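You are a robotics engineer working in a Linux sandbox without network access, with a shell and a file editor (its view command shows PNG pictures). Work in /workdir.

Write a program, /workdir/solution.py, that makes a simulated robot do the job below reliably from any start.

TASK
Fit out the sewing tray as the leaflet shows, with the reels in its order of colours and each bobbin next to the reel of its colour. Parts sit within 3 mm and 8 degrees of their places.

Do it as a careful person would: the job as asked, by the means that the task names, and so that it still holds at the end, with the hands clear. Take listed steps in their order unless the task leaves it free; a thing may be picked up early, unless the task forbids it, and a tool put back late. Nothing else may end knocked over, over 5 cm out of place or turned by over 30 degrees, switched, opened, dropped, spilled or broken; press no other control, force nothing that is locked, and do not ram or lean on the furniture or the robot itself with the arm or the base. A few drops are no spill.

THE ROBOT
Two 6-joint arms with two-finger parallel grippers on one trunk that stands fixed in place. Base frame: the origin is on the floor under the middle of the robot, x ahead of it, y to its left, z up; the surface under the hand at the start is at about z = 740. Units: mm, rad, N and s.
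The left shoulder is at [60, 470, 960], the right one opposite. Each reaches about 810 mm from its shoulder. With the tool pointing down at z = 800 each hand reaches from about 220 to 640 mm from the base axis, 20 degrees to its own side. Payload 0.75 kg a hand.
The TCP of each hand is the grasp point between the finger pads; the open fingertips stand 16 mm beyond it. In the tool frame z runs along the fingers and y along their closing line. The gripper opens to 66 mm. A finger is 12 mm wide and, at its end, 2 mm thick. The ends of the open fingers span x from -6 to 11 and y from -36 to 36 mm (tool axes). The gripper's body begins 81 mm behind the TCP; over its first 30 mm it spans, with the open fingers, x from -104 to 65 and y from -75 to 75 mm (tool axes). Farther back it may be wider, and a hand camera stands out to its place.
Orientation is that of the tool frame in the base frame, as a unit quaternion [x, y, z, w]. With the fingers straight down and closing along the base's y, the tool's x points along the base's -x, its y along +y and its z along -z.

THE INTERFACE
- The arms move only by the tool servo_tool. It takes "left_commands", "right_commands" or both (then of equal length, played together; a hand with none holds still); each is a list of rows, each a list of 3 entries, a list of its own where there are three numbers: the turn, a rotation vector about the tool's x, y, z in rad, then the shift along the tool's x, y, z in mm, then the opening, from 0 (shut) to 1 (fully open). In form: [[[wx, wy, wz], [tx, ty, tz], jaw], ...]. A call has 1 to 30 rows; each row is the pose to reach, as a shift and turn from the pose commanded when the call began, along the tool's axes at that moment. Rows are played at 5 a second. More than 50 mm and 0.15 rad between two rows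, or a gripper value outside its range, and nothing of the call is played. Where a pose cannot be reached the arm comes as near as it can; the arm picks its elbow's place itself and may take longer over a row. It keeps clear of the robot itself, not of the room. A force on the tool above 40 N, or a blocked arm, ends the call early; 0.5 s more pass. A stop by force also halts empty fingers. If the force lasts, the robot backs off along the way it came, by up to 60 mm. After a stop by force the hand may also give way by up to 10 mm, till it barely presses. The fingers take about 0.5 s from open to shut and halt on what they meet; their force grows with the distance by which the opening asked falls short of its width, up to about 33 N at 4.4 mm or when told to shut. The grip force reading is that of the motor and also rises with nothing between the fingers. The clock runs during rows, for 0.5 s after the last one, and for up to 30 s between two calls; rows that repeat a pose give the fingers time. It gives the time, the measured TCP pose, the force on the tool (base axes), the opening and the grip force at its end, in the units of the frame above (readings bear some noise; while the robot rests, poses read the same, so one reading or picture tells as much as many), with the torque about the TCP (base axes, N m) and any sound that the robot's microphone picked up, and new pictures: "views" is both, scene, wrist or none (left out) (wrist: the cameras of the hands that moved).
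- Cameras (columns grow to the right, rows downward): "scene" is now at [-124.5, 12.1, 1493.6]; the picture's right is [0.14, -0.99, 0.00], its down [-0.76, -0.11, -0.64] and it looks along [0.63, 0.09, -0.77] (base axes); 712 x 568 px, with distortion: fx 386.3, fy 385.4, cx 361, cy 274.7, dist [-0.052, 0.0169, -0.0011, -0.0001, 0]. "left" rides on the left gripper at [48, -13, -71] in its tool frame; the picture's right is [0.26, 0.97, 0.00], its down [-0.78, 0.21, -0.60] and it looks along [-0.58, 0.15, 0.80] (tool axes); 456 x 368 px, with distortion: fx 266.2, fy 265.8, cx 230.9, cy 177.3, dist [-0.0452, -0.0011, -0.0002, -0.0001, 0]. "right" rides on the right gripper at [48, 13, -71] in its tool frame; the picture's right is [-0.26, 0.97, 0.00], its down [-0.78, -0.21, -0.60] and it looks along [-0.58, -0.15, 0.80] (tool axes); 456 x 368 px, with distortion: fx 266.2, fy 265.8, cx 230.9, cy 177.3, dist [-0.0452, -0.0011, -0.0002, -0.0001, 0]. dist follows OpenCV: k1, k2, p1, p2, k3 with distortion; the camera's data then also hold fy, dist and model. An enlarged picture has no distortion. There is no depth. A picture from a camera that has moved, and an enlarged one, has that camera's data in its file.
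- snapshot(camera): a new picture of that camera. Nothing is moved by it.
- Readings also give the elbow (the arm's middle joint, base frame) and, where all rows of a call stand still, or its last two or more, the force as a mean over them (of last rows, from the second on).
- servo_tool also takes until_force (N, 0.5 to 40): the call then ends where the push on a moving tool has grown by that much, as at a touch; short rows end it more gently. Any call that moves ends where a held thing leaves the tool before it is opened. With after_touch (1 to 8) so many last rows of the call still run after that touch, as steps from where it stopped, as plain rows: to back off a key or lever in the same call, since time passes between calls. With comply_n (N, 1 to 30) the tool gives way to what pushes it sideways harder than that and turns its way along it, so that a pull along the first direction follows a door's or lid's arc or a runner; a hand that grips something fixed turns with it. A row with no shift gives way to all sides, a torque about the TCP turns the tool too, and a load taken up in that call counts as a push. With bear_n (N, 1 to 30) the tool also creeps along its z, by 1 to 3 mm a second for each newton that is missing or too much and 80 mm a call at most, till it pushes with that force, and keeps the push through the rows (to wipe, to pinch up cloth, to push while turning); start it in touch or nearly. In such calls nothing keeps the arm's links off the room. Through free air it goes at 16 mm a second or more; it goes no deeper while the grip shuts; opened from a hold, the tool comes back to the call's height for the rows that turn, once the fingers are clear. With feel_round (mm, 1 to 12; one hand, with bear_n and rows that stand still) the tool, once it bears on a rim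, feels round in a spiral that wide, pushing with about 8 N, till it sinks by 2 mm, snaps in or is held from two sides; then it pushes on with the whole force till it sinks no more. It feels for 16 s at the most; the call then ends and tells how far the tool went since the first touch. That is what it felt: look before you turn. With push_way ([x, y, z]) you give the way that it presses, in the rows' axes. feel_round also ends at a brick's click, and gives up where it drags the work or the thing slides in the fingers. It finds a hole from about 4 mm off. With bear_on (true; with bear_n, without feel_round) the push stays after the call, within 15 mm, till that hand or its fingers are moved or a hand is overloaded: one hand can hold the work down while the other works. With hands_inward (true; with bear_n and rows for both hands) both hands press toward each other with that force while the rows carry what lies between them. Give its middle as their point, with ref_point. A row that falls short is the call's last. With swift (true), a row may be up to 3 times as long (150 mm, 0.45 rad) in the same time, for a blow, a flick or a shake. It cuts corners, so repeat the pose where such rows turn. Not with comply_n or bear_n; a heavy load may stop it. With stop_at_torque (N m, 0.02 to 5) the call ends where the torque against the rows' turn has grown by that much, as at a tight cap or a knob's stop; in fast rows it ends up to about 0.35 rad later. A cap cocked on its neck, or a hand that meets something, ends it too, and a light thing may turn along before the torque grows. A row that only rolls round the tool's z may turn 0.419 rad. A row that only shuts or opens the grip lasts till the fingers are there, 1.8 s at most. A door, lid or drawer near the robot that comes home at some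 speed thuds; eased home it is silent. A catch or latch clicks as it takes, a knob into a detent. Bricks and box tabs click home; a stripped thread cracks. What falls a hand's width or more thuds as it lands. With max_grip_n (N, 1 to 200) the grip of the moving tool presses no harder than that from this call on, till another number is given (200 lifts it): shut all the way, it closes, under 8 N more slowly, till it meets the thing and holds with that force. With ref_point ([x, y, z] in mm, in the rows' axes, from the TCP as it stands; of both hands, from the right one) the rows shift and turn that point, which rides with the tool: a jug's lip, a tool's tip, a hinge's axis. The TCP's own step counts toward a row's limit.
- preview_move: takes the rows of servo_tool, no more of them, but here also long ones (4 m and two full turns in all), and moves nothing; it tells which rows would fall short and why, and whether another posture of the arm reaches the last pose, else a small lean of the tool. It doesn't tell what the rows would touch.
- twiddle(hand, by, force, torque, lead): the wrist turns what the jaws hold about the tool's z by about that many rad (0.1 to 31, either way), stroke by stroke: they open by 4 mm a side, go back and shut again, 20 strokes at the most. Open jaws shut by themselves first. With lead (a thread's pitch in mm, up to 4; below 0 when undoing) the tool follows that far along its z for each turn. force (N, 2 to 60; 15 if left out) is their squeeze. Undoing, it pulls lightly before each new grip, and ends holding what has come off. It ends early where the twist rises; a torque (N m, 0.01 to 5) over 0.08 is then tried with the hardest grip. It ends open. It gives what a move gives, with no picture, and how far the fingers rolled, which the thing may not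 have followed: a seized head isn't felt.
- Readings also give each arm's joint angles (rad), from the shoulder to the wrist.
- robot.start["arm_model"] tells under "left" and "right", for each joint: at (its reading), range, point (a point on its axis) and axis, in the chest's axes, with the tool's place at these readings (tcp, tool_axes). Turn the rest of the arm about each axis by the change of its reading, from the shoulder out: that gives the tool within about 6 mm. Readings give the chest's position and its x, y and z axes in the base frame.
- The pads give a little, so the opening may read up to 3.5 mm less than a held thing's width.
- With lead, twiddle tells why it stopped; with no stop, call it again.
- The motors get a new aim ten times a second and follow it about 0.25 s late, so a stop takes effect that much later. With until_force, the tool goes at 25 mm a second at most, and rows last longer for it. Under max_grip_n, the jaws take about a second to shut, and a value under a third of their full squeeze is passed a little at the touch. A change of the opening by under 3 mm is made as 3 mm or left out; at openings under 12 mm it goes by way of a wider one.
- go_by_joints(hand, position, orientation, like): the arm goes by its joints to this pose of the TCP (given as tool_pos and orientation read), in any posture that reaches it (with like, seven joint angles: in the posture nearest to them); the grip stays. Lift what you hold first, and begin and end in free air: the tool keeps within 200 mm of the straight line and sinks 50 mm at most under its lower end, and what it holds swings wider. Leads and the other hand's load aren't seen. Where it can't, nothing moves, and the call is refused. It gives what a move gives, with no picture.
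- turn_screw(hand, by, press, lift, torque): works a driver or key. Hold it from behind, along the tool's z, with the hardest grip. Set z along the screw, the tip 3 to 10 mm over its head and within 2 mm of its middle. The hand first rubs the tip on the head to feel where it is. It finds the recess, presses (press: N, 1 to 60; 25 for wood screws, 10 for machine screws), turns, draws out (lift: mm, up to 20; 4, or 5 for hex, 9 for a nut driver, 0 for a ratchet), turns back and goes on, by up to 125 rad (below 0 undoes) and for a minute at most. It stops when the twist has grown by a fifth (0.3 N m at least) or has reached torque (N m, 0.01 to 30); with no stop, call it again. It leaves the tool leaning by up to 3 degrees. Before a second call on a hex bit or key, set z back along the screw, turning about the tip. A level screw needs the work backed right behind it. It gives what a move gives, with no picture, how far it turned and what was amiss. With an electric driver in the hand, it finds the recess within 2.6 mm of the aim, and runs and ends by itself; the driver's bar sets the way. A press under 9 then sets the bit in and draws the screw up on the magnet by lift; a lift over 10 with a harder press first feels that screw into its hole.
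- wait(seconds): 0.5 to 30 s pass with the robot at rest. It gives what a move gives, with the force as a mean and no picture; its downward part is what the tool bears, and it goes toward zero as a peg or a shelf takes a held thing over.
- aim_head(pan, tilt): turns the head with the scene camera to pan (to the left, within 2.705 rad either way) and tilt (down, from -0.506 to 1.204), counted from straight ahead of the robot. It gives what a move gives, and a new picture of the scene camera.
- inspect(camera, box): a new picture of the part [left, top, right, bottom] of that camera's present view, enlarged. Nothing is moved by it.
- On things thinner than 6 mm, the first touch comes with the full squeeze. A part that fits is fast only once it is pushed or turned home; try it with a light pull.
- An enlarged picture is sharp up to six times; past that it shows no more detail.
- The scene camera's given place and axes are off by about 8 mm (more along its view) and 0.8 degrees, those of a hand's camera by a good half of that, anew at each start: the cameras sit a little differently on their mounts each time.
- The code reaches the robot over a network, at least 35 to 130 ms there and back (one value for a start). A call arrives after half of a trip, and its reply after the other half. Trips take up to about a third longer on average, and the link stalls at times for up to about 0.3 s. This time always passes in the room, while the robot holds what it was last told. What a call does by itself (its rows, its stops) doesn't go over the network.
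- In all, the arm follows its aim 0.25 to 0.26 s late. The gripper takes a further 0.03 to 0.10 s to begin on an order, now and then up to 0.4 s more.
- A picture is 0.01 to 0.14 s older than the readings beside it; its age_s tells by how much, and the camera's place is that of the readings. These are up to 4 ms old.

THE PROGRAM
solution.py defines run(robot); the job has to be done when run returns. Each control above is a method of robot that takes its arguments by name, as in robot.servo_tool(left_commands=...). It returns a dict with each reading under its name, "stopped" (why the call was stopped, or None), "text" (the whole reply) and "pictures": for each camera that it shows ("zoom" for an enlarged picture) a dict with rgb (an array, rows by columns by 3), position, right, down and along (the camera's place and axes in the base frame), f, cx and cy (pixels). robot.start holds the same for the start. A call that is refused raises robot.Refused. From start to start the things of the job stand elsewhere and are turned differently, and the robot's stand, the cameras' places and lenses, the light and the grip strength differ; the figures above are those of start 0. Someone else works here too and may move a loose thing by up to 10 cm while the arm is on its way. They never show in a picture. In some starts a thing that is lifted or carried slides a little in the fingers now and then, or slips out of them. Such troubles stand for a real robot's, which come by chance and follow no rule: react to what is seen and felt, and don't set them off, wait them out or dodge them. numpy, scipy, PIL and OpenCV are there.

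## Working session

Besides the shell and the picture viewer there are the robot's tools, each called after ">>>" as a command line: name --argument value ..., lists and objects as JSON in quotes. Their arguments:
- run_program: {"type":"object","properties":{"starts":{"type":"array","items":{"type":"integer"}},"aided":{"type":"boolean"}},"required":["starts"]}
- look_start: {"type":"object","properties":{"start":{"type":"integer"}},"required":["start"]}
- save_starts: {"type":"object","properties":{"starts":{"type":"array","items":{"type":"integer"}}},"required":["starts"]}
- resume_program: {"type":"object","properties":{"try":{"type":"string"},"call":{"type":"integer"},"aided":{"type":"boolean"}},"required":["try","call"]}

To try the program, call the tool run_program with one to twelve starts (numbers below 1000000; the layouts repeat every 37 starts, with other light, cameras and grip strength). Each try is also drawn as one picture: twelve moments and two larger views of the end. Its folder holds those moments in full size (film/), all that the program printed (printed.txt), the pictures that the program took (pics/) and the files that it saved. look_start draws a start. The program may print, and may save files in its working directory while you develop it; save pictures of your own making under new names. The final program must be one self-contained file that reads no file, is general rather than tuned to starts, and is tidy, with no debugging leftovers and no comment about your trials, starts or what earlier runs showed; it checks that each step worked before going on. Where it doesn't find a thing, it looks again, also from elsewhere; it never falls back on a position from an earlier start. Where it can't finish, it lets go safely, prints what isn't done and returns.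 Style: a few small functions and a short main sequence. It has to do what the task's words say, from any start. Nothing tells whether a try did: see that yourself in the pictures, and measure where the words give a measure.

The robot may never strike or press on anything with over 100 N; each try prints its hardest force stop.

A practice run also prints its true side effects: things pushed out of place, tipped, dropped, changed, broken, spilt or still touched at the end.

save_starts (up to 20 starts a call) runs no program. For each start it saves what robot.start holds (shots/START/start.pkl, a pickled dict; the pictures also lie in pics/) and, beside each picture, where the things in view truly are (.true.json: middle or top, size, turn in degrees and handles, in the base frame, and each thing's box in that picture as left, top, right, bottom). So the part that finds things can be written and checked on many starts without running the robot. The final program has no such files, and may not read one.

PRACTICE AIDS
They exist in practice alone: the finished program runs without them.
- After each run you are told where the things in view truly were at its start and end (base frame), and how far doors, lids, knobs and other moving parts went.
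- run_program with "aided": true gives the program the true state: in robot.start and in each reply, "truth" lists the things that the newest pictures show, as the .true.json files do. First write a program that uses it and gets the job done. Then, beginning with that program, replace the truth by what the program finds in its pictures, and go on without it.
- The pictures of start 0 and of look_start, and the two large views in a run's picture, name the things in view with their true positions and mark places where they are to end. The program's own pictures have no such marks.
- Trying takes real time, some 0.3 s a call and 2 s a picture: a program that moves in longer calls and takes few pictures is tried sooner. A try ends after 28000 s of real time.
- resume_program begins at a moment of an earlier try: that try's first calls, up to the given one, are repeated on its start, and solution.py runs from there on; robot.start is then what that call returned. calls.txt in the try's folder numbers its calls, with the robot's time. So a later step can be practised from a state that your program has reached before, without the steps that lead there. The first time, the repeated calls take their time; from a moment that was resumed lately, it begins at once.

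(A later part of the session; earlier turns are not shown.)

View /workdir/v/a.png

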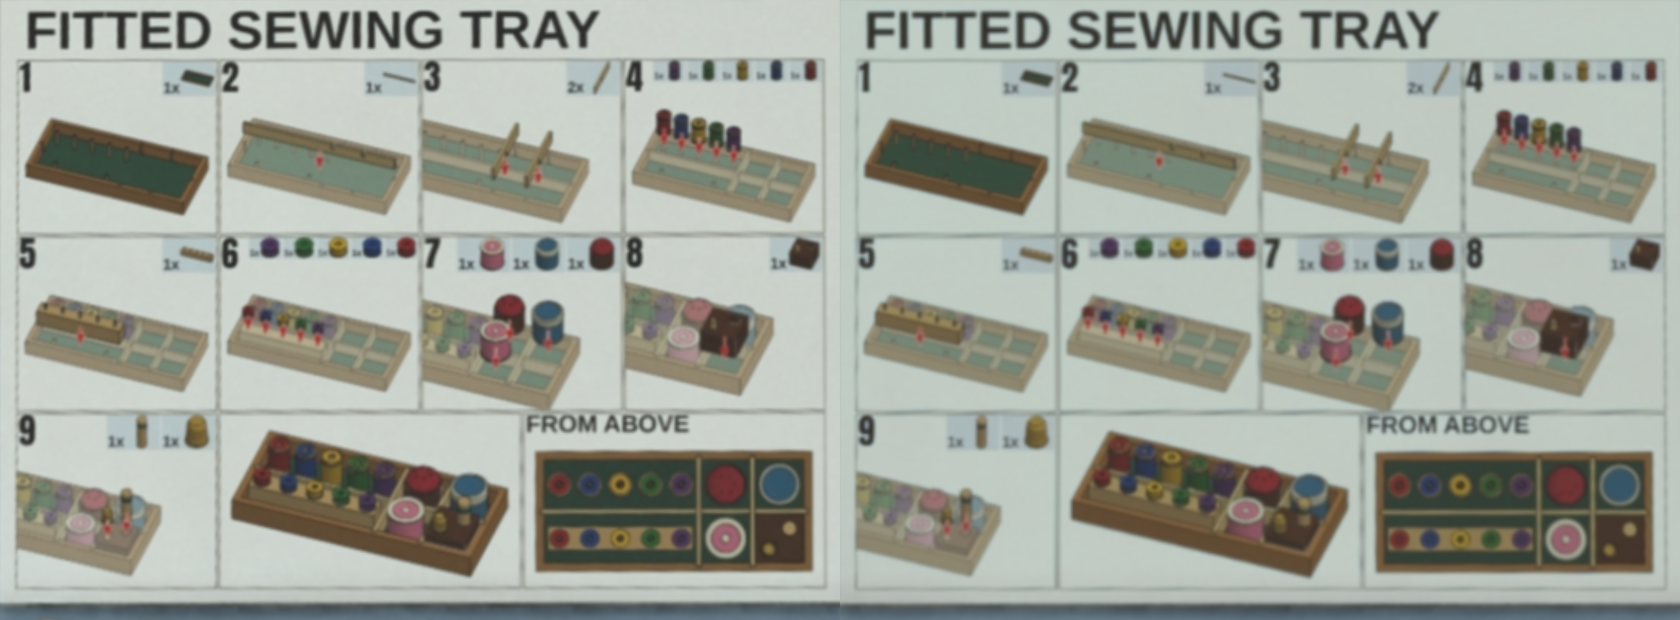

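```bash
cd /workdir && wc -l src/*.py && cat src/10_geometry.py src/20_solids.py src/25_parts.py
```

```text
   72 src/10_geometry.py
  118 src/20_solids.py
   70 src/25_parts.py
  263 src/30_vision.py
   63 src/40_kinematics.py
  120 src/50_finding.py
  706 total
"""Fits out the sewing tray as its leaflet shows.

The head camera finds the parts, a planner chooses hand and grip for each, and the hand's camera
guides every grip and every insertion by fitting solid models to the edges in its pictures.
Units: mm, rad, N. A pose is a 4 x 4 matrix; a twist is a shift followed by a rotation vector.
"""
import copy
import itertools
from dataclasses import dataclass

import cv2
import numpy as np
from scipy.spatial import ConvexHull
from scipy.spatial.transform import Rotation

TABLE = 740.0
UP = np.array([0.0, 0.0, 1.0])
norm = np.linalg.norm


class Trouble(Exception):
    """A step did not work out."""


# ---------------------------------------------------------------- poses

def pose(shift=(0, 0, 0), turn=(0, 0, 0)):
    T = np.eye(4)
    T[:3, :3] = cv2.Rodrigues(np.array(turn, float))[0]
    T[:3, 3] = shift
    return T


def upright(x, y, z=TABLE, yaw=0.0):
    return pose((x, y, z), (0, 0, yaw))


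def inverse(T):
    out = np.eye(4)
    out[:3, :3] = T[:3, :3].T
    out[:3, 3] = -T[:3, :3].T @ T[:3, 3]
    return out


def apply(T, points):
    return np.asarray(points, float) @ T[:3, :3].T + T[:3, 3]


def twist(T):
    return np.concatenate([T[:3, 3], Rotation.from_matrix(T[:3, :3]).as_rotvec()])


def stepped(T, step):
    return T @ pose(step[:3], step[3:])


def raised(T, height):
    return pose((0, 0, height)) @ T


def yaw_of(T):
    return np.arctan2(T[1, 0], T[0, 0])


def wrap(angle):
    return (angle + np.pi) % (2 * np.pi) - np.pi


def unit(v):
    return v / (norm(v, axis=-1, keepdims=True) + 1e-12)


# ---------------------------------------------------------------- solids

class Hull:
    """A convex solid with flat faces."""

    def __init__(self, corners, colour):
        self.corners, self.colour = np.array(corners, float), colour
        planes = np.unique(ConvexHull(self.corners).equations.round(6), axis=0)
        self.normals, self.offsets = planes[:, :3], planes[:, 3]
        self.low, self.high = self.corners.min(0), self.corners.max(0)
        on = np.abs(self.corners @ self.normals.T + self.offsets) < 1e-3
        pairs = itertools.combinations(range(len(on)), 2)
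        self.lines = [self.corners[[i, j]] for i, j in pairs if (on[i] & on[j]).sum() >= 2]

    def hit(self, eye, rays):
        """Distance along each ray (inf for a miss), the normal there and a number for the face."""
        slope = rays @ self.normals.T
        slope[slope == 0] = 1e-12
        t = -(self.normals @ eye + self.offsets) / slope
        entries = np.where(slope < 0, t, -np.inf)
        face = entries.argmax(1)
        entry = entries.max(1)
        inside = (entry < np.where(slope > 0, t, np.inf).min(1)) & (entry > 0)
        return np.where(inside, entry, np.inf), self.normals[face], face

    def edges(self, eye, spacing):
        return [line_points(a, b, spacing) for a, b in self.lines]

    def distance(self, points):
        outside = np.maximum(np.maximum(self.low - points, points - self.high), 0)
        planes = (points @ self.normals.T + self.offsets).max(1)
        return np.where(planes > 0, np.maximum(planes, norm(outside, axis=1)), planes)


class Round:
    """An upright cylinder or cone."""

    def __init__(self, radius, z0, z1, colour, at=(0, 0), top_radius=None):
        self.at, self.z0, self.z1, self.colour = np.array(at, float), z0, z1, colour
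        self.r0, self.r1 = radius, radius if top_radius is None else top_radius
        self.taper = (self.r1 - self.r0) / (z1 - z0)
        widest = max(self.r0, self.r1)
        self.low, self.high = np.r_[self.at - widest, z0], np.r_[self.at + widest, z1]

    def hit(self, eye, rays):
        o, d, dz = eye[:2] - self.at, rays[:, :2], rays[:, 2] + 1e-12
        r = self.r0 + self.taper * (eye[2] - self.z0)
        a = (d * d).sum(1) - (self.taper * dz) ** 2 + 1e-12
        b = d @ o - r * self.taper * dz
        root = b * b - a * (o @ o - r * r)
        t = (-b - np.sqrt(np.maximum(root, 0))) / a
        z = eye[2] + t * dz
        t = np.where((root > 0) & (z > self.z0) & (z < self.z1) & (t > 0), t, np.inf)
        out = unit(o + np.minimum(t, 1e6)[:, None] * d)
        normals = unit(np.c_[out, np.full(len(t), -self.taper)])
        level, radius, sign = (self.z1, self.r1, 1) if eye[2] > self.z1 else (self.z0, self.r0, -1)
        t_end = (level - eye[2]) / dz
        end = (t_end > 0) & (t_end < t) & (norm(o + t_end[:, None] * d, axis=1) < radius)
        normals[end] = sign * UP
        return np.where(end, t_end, t), normals, end.astype(int)

    def edges(self, eye, spacing):
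        found = []
        for z, r in ((self.z0, self.r0), (self.z1, self.r1)):
            a = np.linspace(0, 2 * np.pi, int(np.clip(2 * np.pi * r / spacing, 12, 48)), endpoint=False)
            ring = np.c_[np.cos(a), np.sin(a), 0 * a]
            found.append((np.r_[self.at, z] + r * ring, np.cross(UP, ring)))
        o = eye[:2] - self.at
        cosine = (self.r0 + self.taper * (eye[2] - self.z0)) / (norm(o) + 1e-9)
        if abs(cosine) < 1 and self.z1 - self.z0 > 1:
            for a in np.arctan2(o[1], o[0]) + np.arccos(cosine) * np.array([-1, 1]):
                out = np.array([np.cos(a), np.sin(a)])
                found.append(line_points(np.r_[self.at + self.r0 * out, self.z0],
                                         np.r_[self.at + self.r1 * out, self.z1], spacing))
        return found

    def distance(self, points):
        z = points[:, 2]
        side = norm(points[:, :2] - self.at, axis=1) - self.r0 - self.taper * (z.clip(self.z0, self.z1) - self.z0)
        end = np.maximum(self.z0 - z, z - self.z1)
        return np.hypot(np.maximum(side, 0), np.maximum(end, 0)) + np.minimum(np.maximum(side, end), 0)


def box(xs, ys, zs, colour):
    return Hull(list(itertools.product(xs, ys, zs)), colour)


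def disc(radius, z, colour, at=(0, 0), layer=1):
    """A round mark or the mouth of a hole on a top face."""
    return Round(radius, z - 0.01, z + 0.01 * layer, colour, at)


def line_points(a, b, spacing):
    count = max(1, int(norm(b - a) / spacing + 0.5))
    share = (np.arange(count) + 0.5) / count
    return a + share[:, None] * (b - a), np.tile(unit(b - a), (count, 1))


def rays_near(low, high, eye, rays):
    """Which rays pass through a bounding box."""
    t0, t1 = (low - eye) / (rays + 1e-12), (high - eye) / (rays + 1e-12)
    leave = np.maximum(t0, t1).min(1)
    return np.flatnonzero((np.minimum(t0, t1).max(1) <= leave + 1e-6) & (leave > 0))


class Body:
    """Solids that move together."""

    def __init__(self, name, solids, at=None):
        self.name, self.solids, self.pose = name, solids, at
        self.low = np.min([s.low for s in solids], 0)
        self.high = np.max([s.high for s in solids], 0)
        self.middle, self.reach = (self.low + self.high) / 2, norm(self.high - self.low) / 2

    def centre(self):
        return apply(self.pose, self.middle)


# ---------------------------------------------------------------- the things of the job

COLOURS = {name: np.array(rgb, float) for name, rgb in dict(
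    table=(110, 130, 140), tray=(150, 114, 72), felt=(62, 79, 69), wood=(180, 160, 116), ply=(197, 188, 145),
    walnut=(80, 60, 46), steel=(135, 140, 128), brass=(122, 108, 52), hole=(40, 32, 22), paper=(215, 220, 210),
    red=(152, 52, 51), blue=(52, 80, 142), yellow=(190, 165, 49), green=(62, 120, 62), purple=(96, 67, 120),
    pink=(200, 128, 155), white=(200, 207, 195), teal=(68, 114, 145), plush=(135, 68, 72),
    finger=(35, 35, 35)).items()}
THREADS = ('red', 'blue', 'yellow', 'green', 'purple')
FLOOR, RIM, PITCH, ROW, SLOTS = 7.0, 31.0, 34.0, 30.0, (27.5, 87.5)
BLOCK_HOLE, BLOCK_PEG = (11.0, 11.0), (-12.0, -12.0)


def between_slots(half, slots):
    """The stretches from -half to half that are left by slots of 6 mm."""
    return np.reshape([-half, *(s + d for s in slots for d in (-3, 3)), half], (-1, 2))


def tray_solids():
    """x runs toward the square cells, y toward the row of pegs."""
    solids = [box((-154, 154), (-66.5, 66.5), (0, FLOOR - 0.02), 'tray'),
              box((-145, 145), (-57.5, 57.5), (FLOOR - 0.02, FLOOR), 'felt')]
    for k in (-1, 1):
        walls = ((-154, 154), (57.5 * k, 66.5 * k)), ((145 * k, 154 * k), (-57.5, 57.5))
        slots = [((x - 3, x + 3), (57.48 * k, 61.5 * k)) for x in SLOTS] + [((144.98 * k, 149 * k), (-3, 3))]
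        solids += [box(xs, ys, (FLOOR, RIM - 0.04), 'tray') for xs, ys in walls]
        solids += [box(xs, ys, (FLOOR, RIM - 0.02), 'walnut') for xs, ys in slots]
    return (solids + [Round(2.65, FLOOR, 42, 'wood', (PITCH * i - 128, ROW)) for i in range(5)]
            + [Round(3, FLOOR, 18.4, 'wood', (x, -ROW)) for x in (-111, -9)])


def divider_solids(half, notches, whole, notched):
    return ([box((-half, half), (-2.5, 2.5), whole, 'ply')]
            + [box(xs, (-2.5, 2.5), notched, 'ply') for xs in between_slots(half, notches)])


def rack_solids():
    return ([box((-45, 45), (-52, 52), (0, 5), 'walnut')]
            + [box((-45, 45), ys, (5, 12.1), 'walnut') for ys in between_slots(52, (-40, 0, 40))])


def reel_solids(thread):
    return [Round(13.4, 0, 3.2, 'wood'), Round(12.76, 3.2, 38.8, thread), Round(13.4, 38.8, 42, 'wood'),
            disc(10.9, 42, thread), disc(4.8, 42, 'wood', layer=2), disc(3, 42, 'hole', layer=3)]


def bobbin_solids(thread):
    return [Round(10.1, 0, 12, thread), disc(3, 12, 'hole')]


def other_solids():
    return {
        'tray': tray_solids(),
        'rack': rack_solids(),
        'long divider': divider_solids(148.5, SLOTS, (0, 11.5), (11.5, 24)),
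        'short divider': divider_solids(61, [0], (12.5, 24), (0, 12.5)),
        'rail': [box((-81, 81), (-13, 13), (0, 33), 'wood')]
        + [Round(2.3, 33, 43, 'steel', (PITCH * i, 0)) for i in range(-2, 3)],
        'ribbon': [Round(23, 0, 2, 'white'), Round(21.4, 2, 40.5, 'pink'), Round(23, 40.5, 42.5, 'white'),
                   disc(15.9, 42.5, 'pink'), disc(5, 42.5, 'white', layer=2)],
        'canister': [Round(22.7, 0, 3.8, 'steel'), Round(22.7, 3.8, 35.8, 'teal'), Round(22.7, 35.8, 48.5, 'steel'),
                     disc(19, 48.5, 'teal')],
        'pincushion': [Round(22.7, 0, 36, 'walnut'), Round(21.5, 36, 42, 'plush', top_radius=20.5),
                       Round(20.5, 42, 48, 'plush', top_radius=14), Round(14, 48, 51, 'plush', top_radius=4)],
        'block': [box((-26.3, 26.3), (-26.3, 26.3), (0, 35.6), 'walnut'), disc(8.6, 35.6, 'hole', BLOCK_HOLE),
                  Round(5.4, 35.6, 47.7, 'wood', BLOCK_PEG)],
        'needle case': [Round(7.9, 0, 46, 'wood'), Round(7.9, 46, 51, 'teal'), Round(7.9, 51, 58.6, 'wood')],
        'thimble': [Round(9.5, 0, 1.7, 'brass'), Round(8.6, 1.7, 19, 'brass', top_radius=7.1),
                    Round(7.1, 19, 21, 'brass', top_radius=6)]}
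```

```bash
cd /workdir && cat src/30_vision.py src/40_kinematics.py src/50_finding.py
```

```text
# ---------------------------------------------------------------- fitting models to pictures

class View:
    """A picture without distortion, and the pose of the camera that took it."""

    def __init__(self, picture, at=None):
        self.f, self.middle = float(picture['f']), np.array([picture['cx'], picture['cy']]) - 0.5
        self.rgb = np.asarray(picture['rgb'], np.float32)
        self.size = np.array(self.rgb.shape[1::-1])
        if picture.get('dist') is not None:
            self.rgb = self.undistorted(picture)
        self.pose = camera_pose(picture) if at is None else at
        self.gain = np.ones(3)
        self.kept = {}

    def undistorted(self, picture):
        (cx, cy), f = self.middle, self.f
        lens = np.array([[f, 0, cx], [0, picture.get('fy', f), cy], [0, 0, 1]])
        ideal = np.array([[f, 0, cx], [0, f, cy], [0, 0, 1]])
        maps = cv2.initUndistortRectifyMap(lens, np.array(picture['dist'], float), None, ideal,
                                           tuple(map(int, self.size)), cv2.CV_32FC1)
        return cv2.remap(self.rgb, *maps, cv2.INTER_CUBIC, borderMode=cv2.BORDER_REPLICATE)

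    def project(self, points):
        p = apply(inverse(self.pose), points)
        return self.middle + self.f * p[..., :2] / np.maximum(p[..., 2:], 1)

    def rays(self, pixels):
        flat = (np.asarray(pixels, float) - self.middle) / self.f
        return unit(np.concatenate([flat, np.ones_like(flat[..., :1])], -1)) @ self.pose[:3, :3].T

    def on_level(self, pixels, z):
        rays = self.rays(pixels)
        return self.pose[:3, 3] + rays * (z - self.pose[2, 3]) / rays[..., 2:]

    def shows(self, pixels, margin=3):
        return np.all((pixels > margin) & (pixels < self.size - 1 - margin), axis=-1)

    def softened(self, blur):
        """The blurred picture and its tones."""
        key = blur, *self.gain
        if key not in self.kept:
            soft = cv2.GaussianBlur(self.rgb, (0, 0), blur)
            self.kept[key] = soft, tones(soft / self.gain.astype(np.float32))

    def expects(self, colours):
        """The tones that these colours have in the picture."""
        return tones(np.minimum(colours, 255 / self.gain))


def tones(rgb):
    """Colour relative to the table's, with little weight on brightness."""
    level = np.log((np.maximum(rgb, 0) + 14) / (COLOURS['table'] + 14).astype(np.float32))
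    return (level - 0.2 * (level[..., :1] + level[..., 1:2] + level[..., 2:])).astype(np.float32)


def camera_pose(picture):
    axes = np.array([picture['right'], picture['down'], picture['along']], float).T
    return pose(picture['position'], Rotation.from_matrix(axes).as_rotvec())


def sample(image, pixels):
    """The image's values at an n x m array of pixels."""
    return cv2.remap(image, pixels.astype(np.float32), None, cv2.INTER_LINEAR, borderMode=cv2.BORDER_CONSTANT)


def cast(view, pixels, bodies):
    """What the model shows at these pixels: depth, colour, and which body (-1 for the table)."""
    eye, rays = view.pose[:3, 3], view.rays(pixels)
    depth = np.where(rays[:, 2] < -0.01, (TABLE - 0.3 - eye[2]) / np.minimum(rays[:, 2], -0.01), 1e5)
    colour, rise = np.tile(COLOURS['table'], (len(rays), 1)), np.ones(len(rays))
    which = np.full(len(rays), -1)
    for i, body in enumerate(bodies):
        local_eye, local = apply(inverse(body.pose), eye), rays @ body.pose[:3, :3]
        near = rays_near(body.low, body.high, local_eye, local)
        for solid in body.solids if len(near) else ():
            some = near[rays_near(solid.low, solid.high, local_eye, local[near])]
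            if len(some):
                t, normals, _ = solid.hit(local_eye, local[some])
                first = t < depth[some]
                some = some[first]
                depth[some], which[some], colour[some] = t[first], i, COLOURS[solid.colour]
                rise[some] = normals[first] @ body.pose[2, :3]
    return depth, colour * (0.6 + 0.4 * rise.clip(-0.3, 1))[:, None], which


@dataclass
class Edges:
    """Points on the visible edges of some bodies, each in the frame of its body."""
    owner: np.ndarray
    points: np.ndarray
    tangents: np.ndarray
    change: np.ndarray = None
    tone: np.ndarray = None
    weight: np.ndarray = None

    def only(self, keep):
        return Edges(*(None if a is None else a[keep] for a in vars(self).values()))

    def placed(self, view, bodies):
        """The points in the base frame, their pixels, and the edges' normals in the picture."""
        poses = np.array([body.pose for body in bodies])[self.owner]
        world = np.einsum('nij,nj->ni', poses[:, :3, :3], self.points) + poses[:, :3, 3]
        pixels = view.project(world)
        along = unit(view.project(world + 0.1 * np.einsum('nij,nj->ni', poses[:, :3, :3], self.tangents)) - pixels)
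        return world, pixels, along[:, ::-1] * (1, -1)


def visible_edges(view, bodies, scene, spacing=7.0):
    """The edges of the bodies that the scene leaves in sight, with the change of colour across them."""
    eye, parts = view.pose[:3, 3], []
    for i, body in enumerate(bodies):
        step = spacing * max(norm(body.centre() - eye), 60) / view.f
        local_eye = apply(inverse(body.pose), eye)
        parts += [(np.full(len(p), i), p, t) for s in body.solids for p, t in s.edges(local_eye, step)]
    edges = Edges(*map(np.concatenate, zip(*parts)))
    world, pixels, _ = edges.placed(view, bodies)
    edges = edges.only(view.shows(pixels) & ((world - eye) @ view.pose[:3, 2] > 20))
    world, pixels, _ = edges.placed(view, bodies)
    edges = edges.only(cast(view, pixels, scene)[0] > norm(world - eye, axis=1) - 0.8)
    world, pixels, normals = edges.placed(view, bodies)
    sides = pixels + np.array([-2.4, -0.4, 0.4, 2.4])[:, None, None] * normals
    depth, colour, which = cast(view, sides.reshape(-1, 2), scene)
    depth, tone, which = depth.reshape(4, -1), view.expects(colour).reshape(4, -1, 3), which.reshape(4, -1)
    edges.change, edges.tone = tone[2] - tone[1], (tone[2] + tone[1]) / 2
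    strength = norm(edges.change, axis=1)
    clutter = norm(tone[0] - tone[1], axis=1) + norm(tone[3] - tone[2], axis=1)
    edges.weight = (strength / (0.12 + strength + 2 * clutter)) ** 2
    own = np.array([scene.index(body) for body in bodies])[edges.owner]
    foreign = ((which != own) & (depth < norm(world - eye, axis=1) - 6)).any(0)
    return edges.only((strength > 0.1) & ~foreign & (which[1:3] == own).any(0))


def dot(a, b):
    return np.einsum('...i,...i->...', a, b)


def likeness(view, edges, pixels, normals, blur):
    """How well the colours on both sides of n x m pixels agree with those of each edge, from 0 to 1."""
    before, after = (sample(view.softened(blur)[1], pixels + k * (0.8 + blur) * normals[:, None]) for k in (-1, 1))
    change, expected, tone = after - before, edges.change[:, None], edges.tone[:, None]
    along, off = np.maximum(dot(change, expected), 0), (before + after) / 2 - tone
    size, slack = dot(expected, expected), 0.15 + 0.3 * dot(tone, tone)
    return along ** 2 / (size * dot(change, change) + 1e-9) * np.tanh(4 * along / size) / (1 + (dot(off, off) / slack) ** 2)


def best_shift(view, edges, bodies, radius):
    """The shift of the whole model in the picture that fits best, and its score."""
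    step = max(1.0, radius / 14)
    line = np.arange(-radius, radius + 0.1, step)
    shifts = np.stack(np.meshgrid(line, line), -1).reshape(-1, 2)
    edges = edges.only(slice(None, None, max(1, len(edges.owner) // 200)))
    _, pixels, normals = edges.placed(view, bodies)
    found = likeness(view, edges, pixels[:, None] + shifts, normals, round(0.8 * step))
    scores = edges.weight @ found / edges.weight.sum()
    scores *= 1 - 0.1 * (norm(shifts, axis=1) / radius) ** 2
    return shifts[scores.argmax()], scores.max()


def search(view, bodies, scene, radius, nudges=(np.zeros(6),), mover=None, slide=False):
    """Tries nudges of the camera (or of a mover) with every shift in the picture, and takes the best."""
    edges, mover = visible_edges(view, bodies, scene), mover or view
    if len(edges.owner) < 8:
        return 0.0
    first, found = mover.pose, []
    for nudge in nudges:
        mover.pose = stepped(first, nudge)
        found.append((*best_shift(view, edges, bodies, radius), mover.pose))
    shift, score, mover.pose = max(found, key=lambda f: f[1])
    depth = np.median((edges.placed(view, bodies)[0] - view.pose[:3, 3]) @ view.pose[:3, 2])
    if mover is not view:
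        mover.pose = pose(view.pose[:3, :2] @ shift * depth / view.f) @ mover.pose
    elif slide:
        view.pose = view.pose @ pose(np.r_[-shift * depth / view.f, 0])
    else:
        view.pose = view.pose @ pose(turn=np.r_[shift[1], -shift[0], 0] / view.f)
    return score


def edge_offsets(view, edges, pixels, normals, radius):
    """How far along its normal each edge lies in the picture, and how clearly."""
    line = np.arange(-np.ceil(radius) - 1.5, np.ceil(radius) + 2)
    across = pixels[:, None] + line[:, None] * normals[:, None]
    slope = norm(np.diff(sample(view.softened(0.7)[0], across), axis=1), axis=2)
    before, here, after = slope[:, :-2], slope[:, 1:-1], slope[:, 2:]
    places = line[1:-2] + 0.5
    clear = likeness(view, edges, pixels[:, None] + places[:, None] * normals[:, None], normals, 0.7)
    clear *= (here >= before) & (here > after)
    at = np.arange(len(slope)), (clear * here ** 0.3 * np.exp(-0.6 * (places / radius) ** 2)).argmax(1)
    between = 0.5 * (before[at] - after[at]) / np.minimum(before[at] - 2 * here[at] + after[at], -1e-9)
    return places[at[1]] + between.clip(-1, 1), (3 * clear[at] - 0.3).clip(0, 1)


def edge_jacobian(view, edges, bodies, world, normals):
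    """How each edge moves along its normal with the twists of the camera and of the bodies."""
    p = apply(inverse(view.pose), world)
    slope = np.c_[normals, -(normals * p[:, :2]).sum(1) / p[:, 2]] * (view.f / p[:, 2:])
    rows = np.zeros((len(p), len(bodies) + 1, 6))
    rows[:, 0] = -np.c_[slope, np.cross(p, slope)]
    axes = np.array([body.pose[:3, :3] for body in bodies])[edges.owner]
    local = np.einsum('ni,nij->nj', slope @ view.pose[:3, :3].T, axes)
    rows[np.arange(len(p)), edges.owner + 1] = np.c_[local, np.cross(edges.points, local)]
    return rows.reshape(len(p), -1)


def stiffness(shift, turn):
    """The inverse covariance of a twist from its spreads; a spread of 0 holds it fast."""
    spreads = np.r_[np.broadcast_to(shift, 3), np.broadcast_to(turn, 3)]
    return np.diag(1 / np.maximum(spreads, [1e-3] * 3 + [1e-5] * 3) ** 2)


FAST = stiffness(0, 0)


@dataclass
class Fit:
    """For each body the share of its edges that were found and their number; what is known of the camera."""
    support: np.ndarray
    count: np.ndarray
    camera: np.ndarray
    knowledge: list


def fit(view, bodies, scene, priors, radii=(8, 4, 2.5), means=None, spacing=7.0):
    """Moves the camera and the bodies till their edges lie on the picture's; priors lists the camera first."""
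    movers = [view] + bodies
    means = means or [mover.pose.copy() for mover in movers]
    prior = np.zeros((6 * len(movers),) * 2)
    for i, block in enumerate(priors):
        prior[6 * i:6 * i + 6, 6 * i:6 * i + 6] = block
    for radius in radii:
        edges = visible_edges(view, bodies, scene, spacing)
        if len(edges.owner) < 4:
            return Fit(np.zeros(len(bodies)), np.zeros(len(bodies)), priors[0], priors[1:])
        for scale in (0.5 * radius, 0.3 * radius, 0.22 * radius):
            world, pixels, normals = edges.placed(view, bodies)
            offsets, clear = edge_offsets(view, edges, pixels, normals, radius)
            rows = edge_jacobian(view, edges, bodies, world, normals)
            drift = np.concatenate([twist(inverse(m) @ mover.pose) for m, mover in zip(means, movers)])
            step = np.zeros(len(drift))
            for widening in (2, 1.4, 1, 1):
                weights = edges.weight * clear / (1 + ((offsets - rows @ step) / (scale * widening)) ** 2) ** 2
                weighted = rows.T * weights / (0.5 + scale) ** 2
                knowledge = weighted @ rows + prior
                step = np.linalg.solve(knowledge, weighted @ offsets - prior @ drift)
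            for mover, part in zip(movers, step.reshape(-1, 6)):
                mover.pose = stepped(mover.pose, part)
    agree = edges.weight * clear * (np.abs(offsets - rows @ step) < 1.2)
    count = np.bincount(edges.owner, edges.weight, len(bodies))
    spread = np.linalg.inv(knowledge)
    blocks = [np.linalg.inv(spread[i:i + 6, i:i + 6]) for i in range(0, len(spread), 6)]
    return Fit(np.bincount(edges.owner, agree, len(bodies)) / (count + 1e-9), count, blocks[0], blocks[1:])


def match_gain(view, scene):
    """Takes the picture's brightness and colour cast from the model's surfaces."""
    grid = np.stack(np.meshgrid(*(np.linspace(0.05, 0.95, 24) * n for n in view.size)), -1)
    _, colour, _ = cast(view, grid.reshape(-1, 2), scene)
    lit = colour.max(1) > 60
    view.gain = np.median(sample(view.rgb, grid).reshape(-1, 3)[lit] / colour[lit], axis=0).clip(0.2, 3)


# ---------------------------------------------------------------- kinematics

SIDE = dict(left=1, right=-1)
UPPER_ARM, FOREARM, WRIST = np.array([59.5, 300.0]), 300.0, 199.8
JOINT_LOW = np.array([-2.0, -1.2, 0.36, -1.9, 0.25, -2.97])
JOINT_HIGH = np.array([2.0, 1.17, 2.9, 1.9, 2.1, 2.97])


def shoulder(side):
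    return np.array([60.0, 470.0 * SIDE[side], 960.0])


def joint_frames(side, q):
    """The frame after each of the six joints, then the tool's. Both arms count their joints like the right one."""
    offsets = [shoulder(side), (0, 0, 0), (UPPER_ARM[0], 0, UPPER_ARM[1]), (0, 0, FOREARM), (0, 0, 0), (0, 0, 0)]
    frames = [np.eye(4)]
    for offset, axis, angle in zip(offsets, (2, 1, 1, 2, 1, 2), q):
        frames.append(frames[-1] @ pose(offset, np.eye(3)[axis] * angle))
    return frames[1:] + [frames[-1] @ pose((0, 0, WRIST))]


def forward(side, q):
    return joint_frames(side, q)[-1]


def jacobian(side, q):
    """The tool's twist, in its own frame, for a turn of each joint."""
    *frames, tool = joint_frames(side, q)
    axes = np.array([frame[:3, axis] for frame, axis in zip(frames, (2, 1, 1, 2, 1, 2))])
    shifts = np.cross(axes, tool[:3, 3] - np.array([frame[:3, 3] for frame in frames]))
    return np.r_[(shifts @ tool[:3, :3]).T, (axes @ tool[:3, :3]).T]


def joints_for(side, tool):
    """Joint angles for one or many tool poses, elbow up; nan where out of reach."""
    x, y, z = np.moveaxis(tool[..., :3, 3] - WRIST * tool[..., :3, 2] - shoulder(side), -1, 0)
    out, upper = np.hypot(x, y), norm(UPPER_ARM)
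    with np.errstate(invalid='ignore'):
        bend = np.arccos((out ** 2 + z ** 2 - upper ** 2 - FOREARM ** 2) / (2 * upper * FOREARM))
    lean = np.arctan2(out, z) - np.arctan2(FOREARM * np.sin(bend), upper + FOREARM * np.cos(bend))
    waist, kink = np.arctan2(y, x), np.arctan2(*UPPER_ARM)
    c, s, cp, sp = np.cos(waist), np.sin(waist), np.cos(lean + bend), np.sin(lean + bend)
    forearm = np.stack([c * cp, s * cp, -sp, -s, c, 0 * c, c * sp, s * sp, cp], -1).reshape(np.shape(c) + (3, 3))
    w = forearm @ tool[..., :3, :3]
    return np.stack([waist, lean - kink, bend + kink, np.arctan2(w[..., 1, 2], w[..., 0, 2]),
                     np.arccos(w[..., 2, 2].clip(-1, 1)), np.arctan2(w[..., 2, 1], -w[..., 2, 0])], -1)


def joint_room(q):
    """How far the joints stay from their limits; below 0 for a posture that cannot be taken."""
    return np.nan_to_num(np.minimum(q - JOINT_LOW, JOINT_HIGH - q).min(-1), nan=-1)


def read_pose(reply, side):
    return pose(reply[side + '_tool_pos'], Rotation.from_quat(reply[side + '_orientation']).as_rotvec())


def read_joints(reply, side):
    """The joint readings, made finer by the reading of the tool's pose."""
    q = np.delete(reply[side + '_joint angles'], 2) * np.where([1, 0, 0, 1, 0, 1], -SIDE[side], 1)
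    rows, weights = jacobian(side, q), stiffness(0.06, 6e-4)
    miss = twist(inverse(forward(side, q)) @ read_pose(reply, side))
    return q + np.linalg.solve(rows.T @ weights @ rows + np.eye(6) / 3e-4 ** 2, rows.T @ weights @ miss)
# ---------------------------------------------------------------- finding things with the head camera

def shrunk(view, factor):
    small = copy.copy(view)
    small.size, small.f, small.middle = view.size // factor, view.f / factor, (view.middle + 0.5) / factor - 0.5
    width, height = small.size
    small.rgb = cv2.resize(view.rgb[:height * factor, :width * factor], (width, height), interpolation=cv2.INTER_AREA)
    small.kept = {}
    return small


def window_of(view, body, margin=0):
    """The corners of the part of the picture that a body can cover."""
    pixels = view.project(apply(body.pose, list(itertools.product(*zip(body.low, body.high)))))
    return np.floor(pixels.min(0)).astype(int) - margin, np.ceil(pixels.max(0)).astype(int) + 1 + margin


def sketch(view, bodies, low, high):
    """The tones that the model has in a part of the picture, and which body is seen there."""
    grid = np.stack(np.meshgrid(*map(np.arange, low, high)), -1)
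    _, colour, which = cast(view, grid.reshape(-1, 2), bodies)
    return tones(colour).reshape(*grid.shape[:2], 3), which.reshape(grid.shape[:2])


def cut(image, low, high):
    """A part of an image; what lies outside it is zero."""
    shift = np.array([[1, 0, -low[0]], [0, 1, -low[1]]], float)
    return cv2.warpAffine(image, shift, tuple(map(int, high - low)), flags=cv2.INTER_NEAREST)


class Finder:
    """Explains a picture of the whole table thing by thing."""

    def __init__(self, view):
        self.view, self.known = view, []
        self.spots = np.array(list(itertools.product(np.arange(250, 800, 130), np.arange(-650, 651, 130))), float)
        grid = np.stack(np.meshgrid(np.linspace(260, 700, 30), np.linspace(-500, 500, 60), TABLE), -1)
        view.gain = np.median(sample(view.rgb, view.project(grid[:, :, 0])), (0, 1)) / COLOURS['table']
        self.levels = {factor: shrunk(view, factor) for factor in (2, 4, 8)}
        self.seen = {factor: tones(level.rgb / view.gain) for factor, level in self.levels.items()}
        self.unexplained = {factor: (seen ** 2).sum(2) for factor, seen in self.seen.items()}

    def accept(self, body):
        self.known.append(body)
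        for factor, level in self.levels.items():
            low, high = (corner.clip(0, level.size) for corner in window_of(level, body))
            if (high > low).all():
                covered = sketch(level, [body], low, high)[1] >= 0
                self.unexplained[factor][low[1]:high[1], low[0]:high[0]][covered] = 0

    def guesses(self, body, rests, count):
        """The poses at which the body's colours would explain most."""
        factor = 8 if body.reach > 60 else 4 if body.reach > 20 else 2
        level, seen, found = self.levels[factor], self.seen[factor], []
        for spot in self.spots:
            body.pose = upright(*spot) @ rests[0]
            centre = body.centre()
            reach = np.abs(level.project(centre + [(70, 70, 0), (-70, 70, 0), (70, -70, 0), (-70, -70, 0)])
                           - level.project(centre)).max(0).astype(int)
            for rest in rests:
                body.pose = upright(*spot) @ rest
                low, high = window_of(level, body)
                expected, which = sketch(level, [body], low, high)
                mask, energy = (which >= 0).astype(np.float32), (expected ** 2).sum()
                there, free = (cut(image, low - reach, high + reach) for image in (seen, self.unexplained[factor]))
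                misfit = (cv2.matchTemplate((there ** 2).sum(2), mask, cv2.TM_CCORR) + energy
                          - 2 * cv2.matchTemplate(there, expected, cv2.TM_CCORR))
                score = (np.minimum(cv2.matchTemplate(free, mask, cv2.TM_CCORR), energy) - misfit) / energy
                if score.max() < -0.05 or not free.any():
                    if free.sum() < 0.3 * energy:
                        break
                    continue
                shift = np.unravel_index(score.argmax(), score.shape)[::-1] - reach
                centre = body.centre()
                moved = pose(level.on_level(level.project(centre) + shift, centre[2]) - centre) @ body.pose
                found.append((score.max(), moved))
        chosen = []
        for score, at in sorted(found, key=lambda f: -f[0]):
            if len(chosen) < count and all(norm(at[:3, 3] - other[:3, 3]) > 12 for _, other in chosen):
                chosen.append((score, at))
        return chosen

    def likeness(self, body):
        """How well the colours fit where the body stands, from 0 to 1."""
        level = self.levels[4 if body.reach > 60 else 2]
        low, high = window_of(level, body)
        expected, which = sketch(level, [body] + self.known, low, high)
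        there, own = cut(tones(level.rgb / self.view.gain), low, high), which == 0
        return max(0, 1 - ((there - expected)[own] ** 2).sum() / ((expected[own] ** 2).sum() + 1e-6)) * own.any()

    def settle(self, body, at, turns=(0,)):
        """Fits the body near a guess, trying turns about the vertical; gives the merit and the pose."""
        found = []
        for turn in turns:
            body.pose = turned(at, turn, apply(at, body.middle))
            scene = [body] + self.known
            free = on_table(body, 12, 0.1)
            search(self.levels[2], [body], scene, 7, mover=body)
            body.pose = raised_back(self.view, body, at)
            result = fit(self.view, [body], scene, [FAST, free], (10, 6, 4, 3) if body.reach > 35 else (5, 3))
            found.append((result.support[0] * np.sqrt(self.likeness(body)), body.pose))
        return max(found, key=lambda f: f[0])


def turned(T, angle, about):
    """A pose turned about the vertical through a point."""
    return pose(about, (0, 0, angle)) @ pose(-np.asarray(about)) @ T


def raised_back(view, body, at):
    """Slides a body along the line of sight to the height that it has at a pose."""
    centre = body.centre()
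    return pose(view.on_level(view.project(centre), apply(at, body.middle)[2]) - centre) @ body.pose


def on_table(body, shift, turn):
    """The stiffness of a body that can only slide and turn about the vertical."""
    axes = np.kron(np.eye(2), body.pose[:3, :3])
    return axes.T @ stiffness((shift, shift, 0), (0, 0, turn)) @ axes
```

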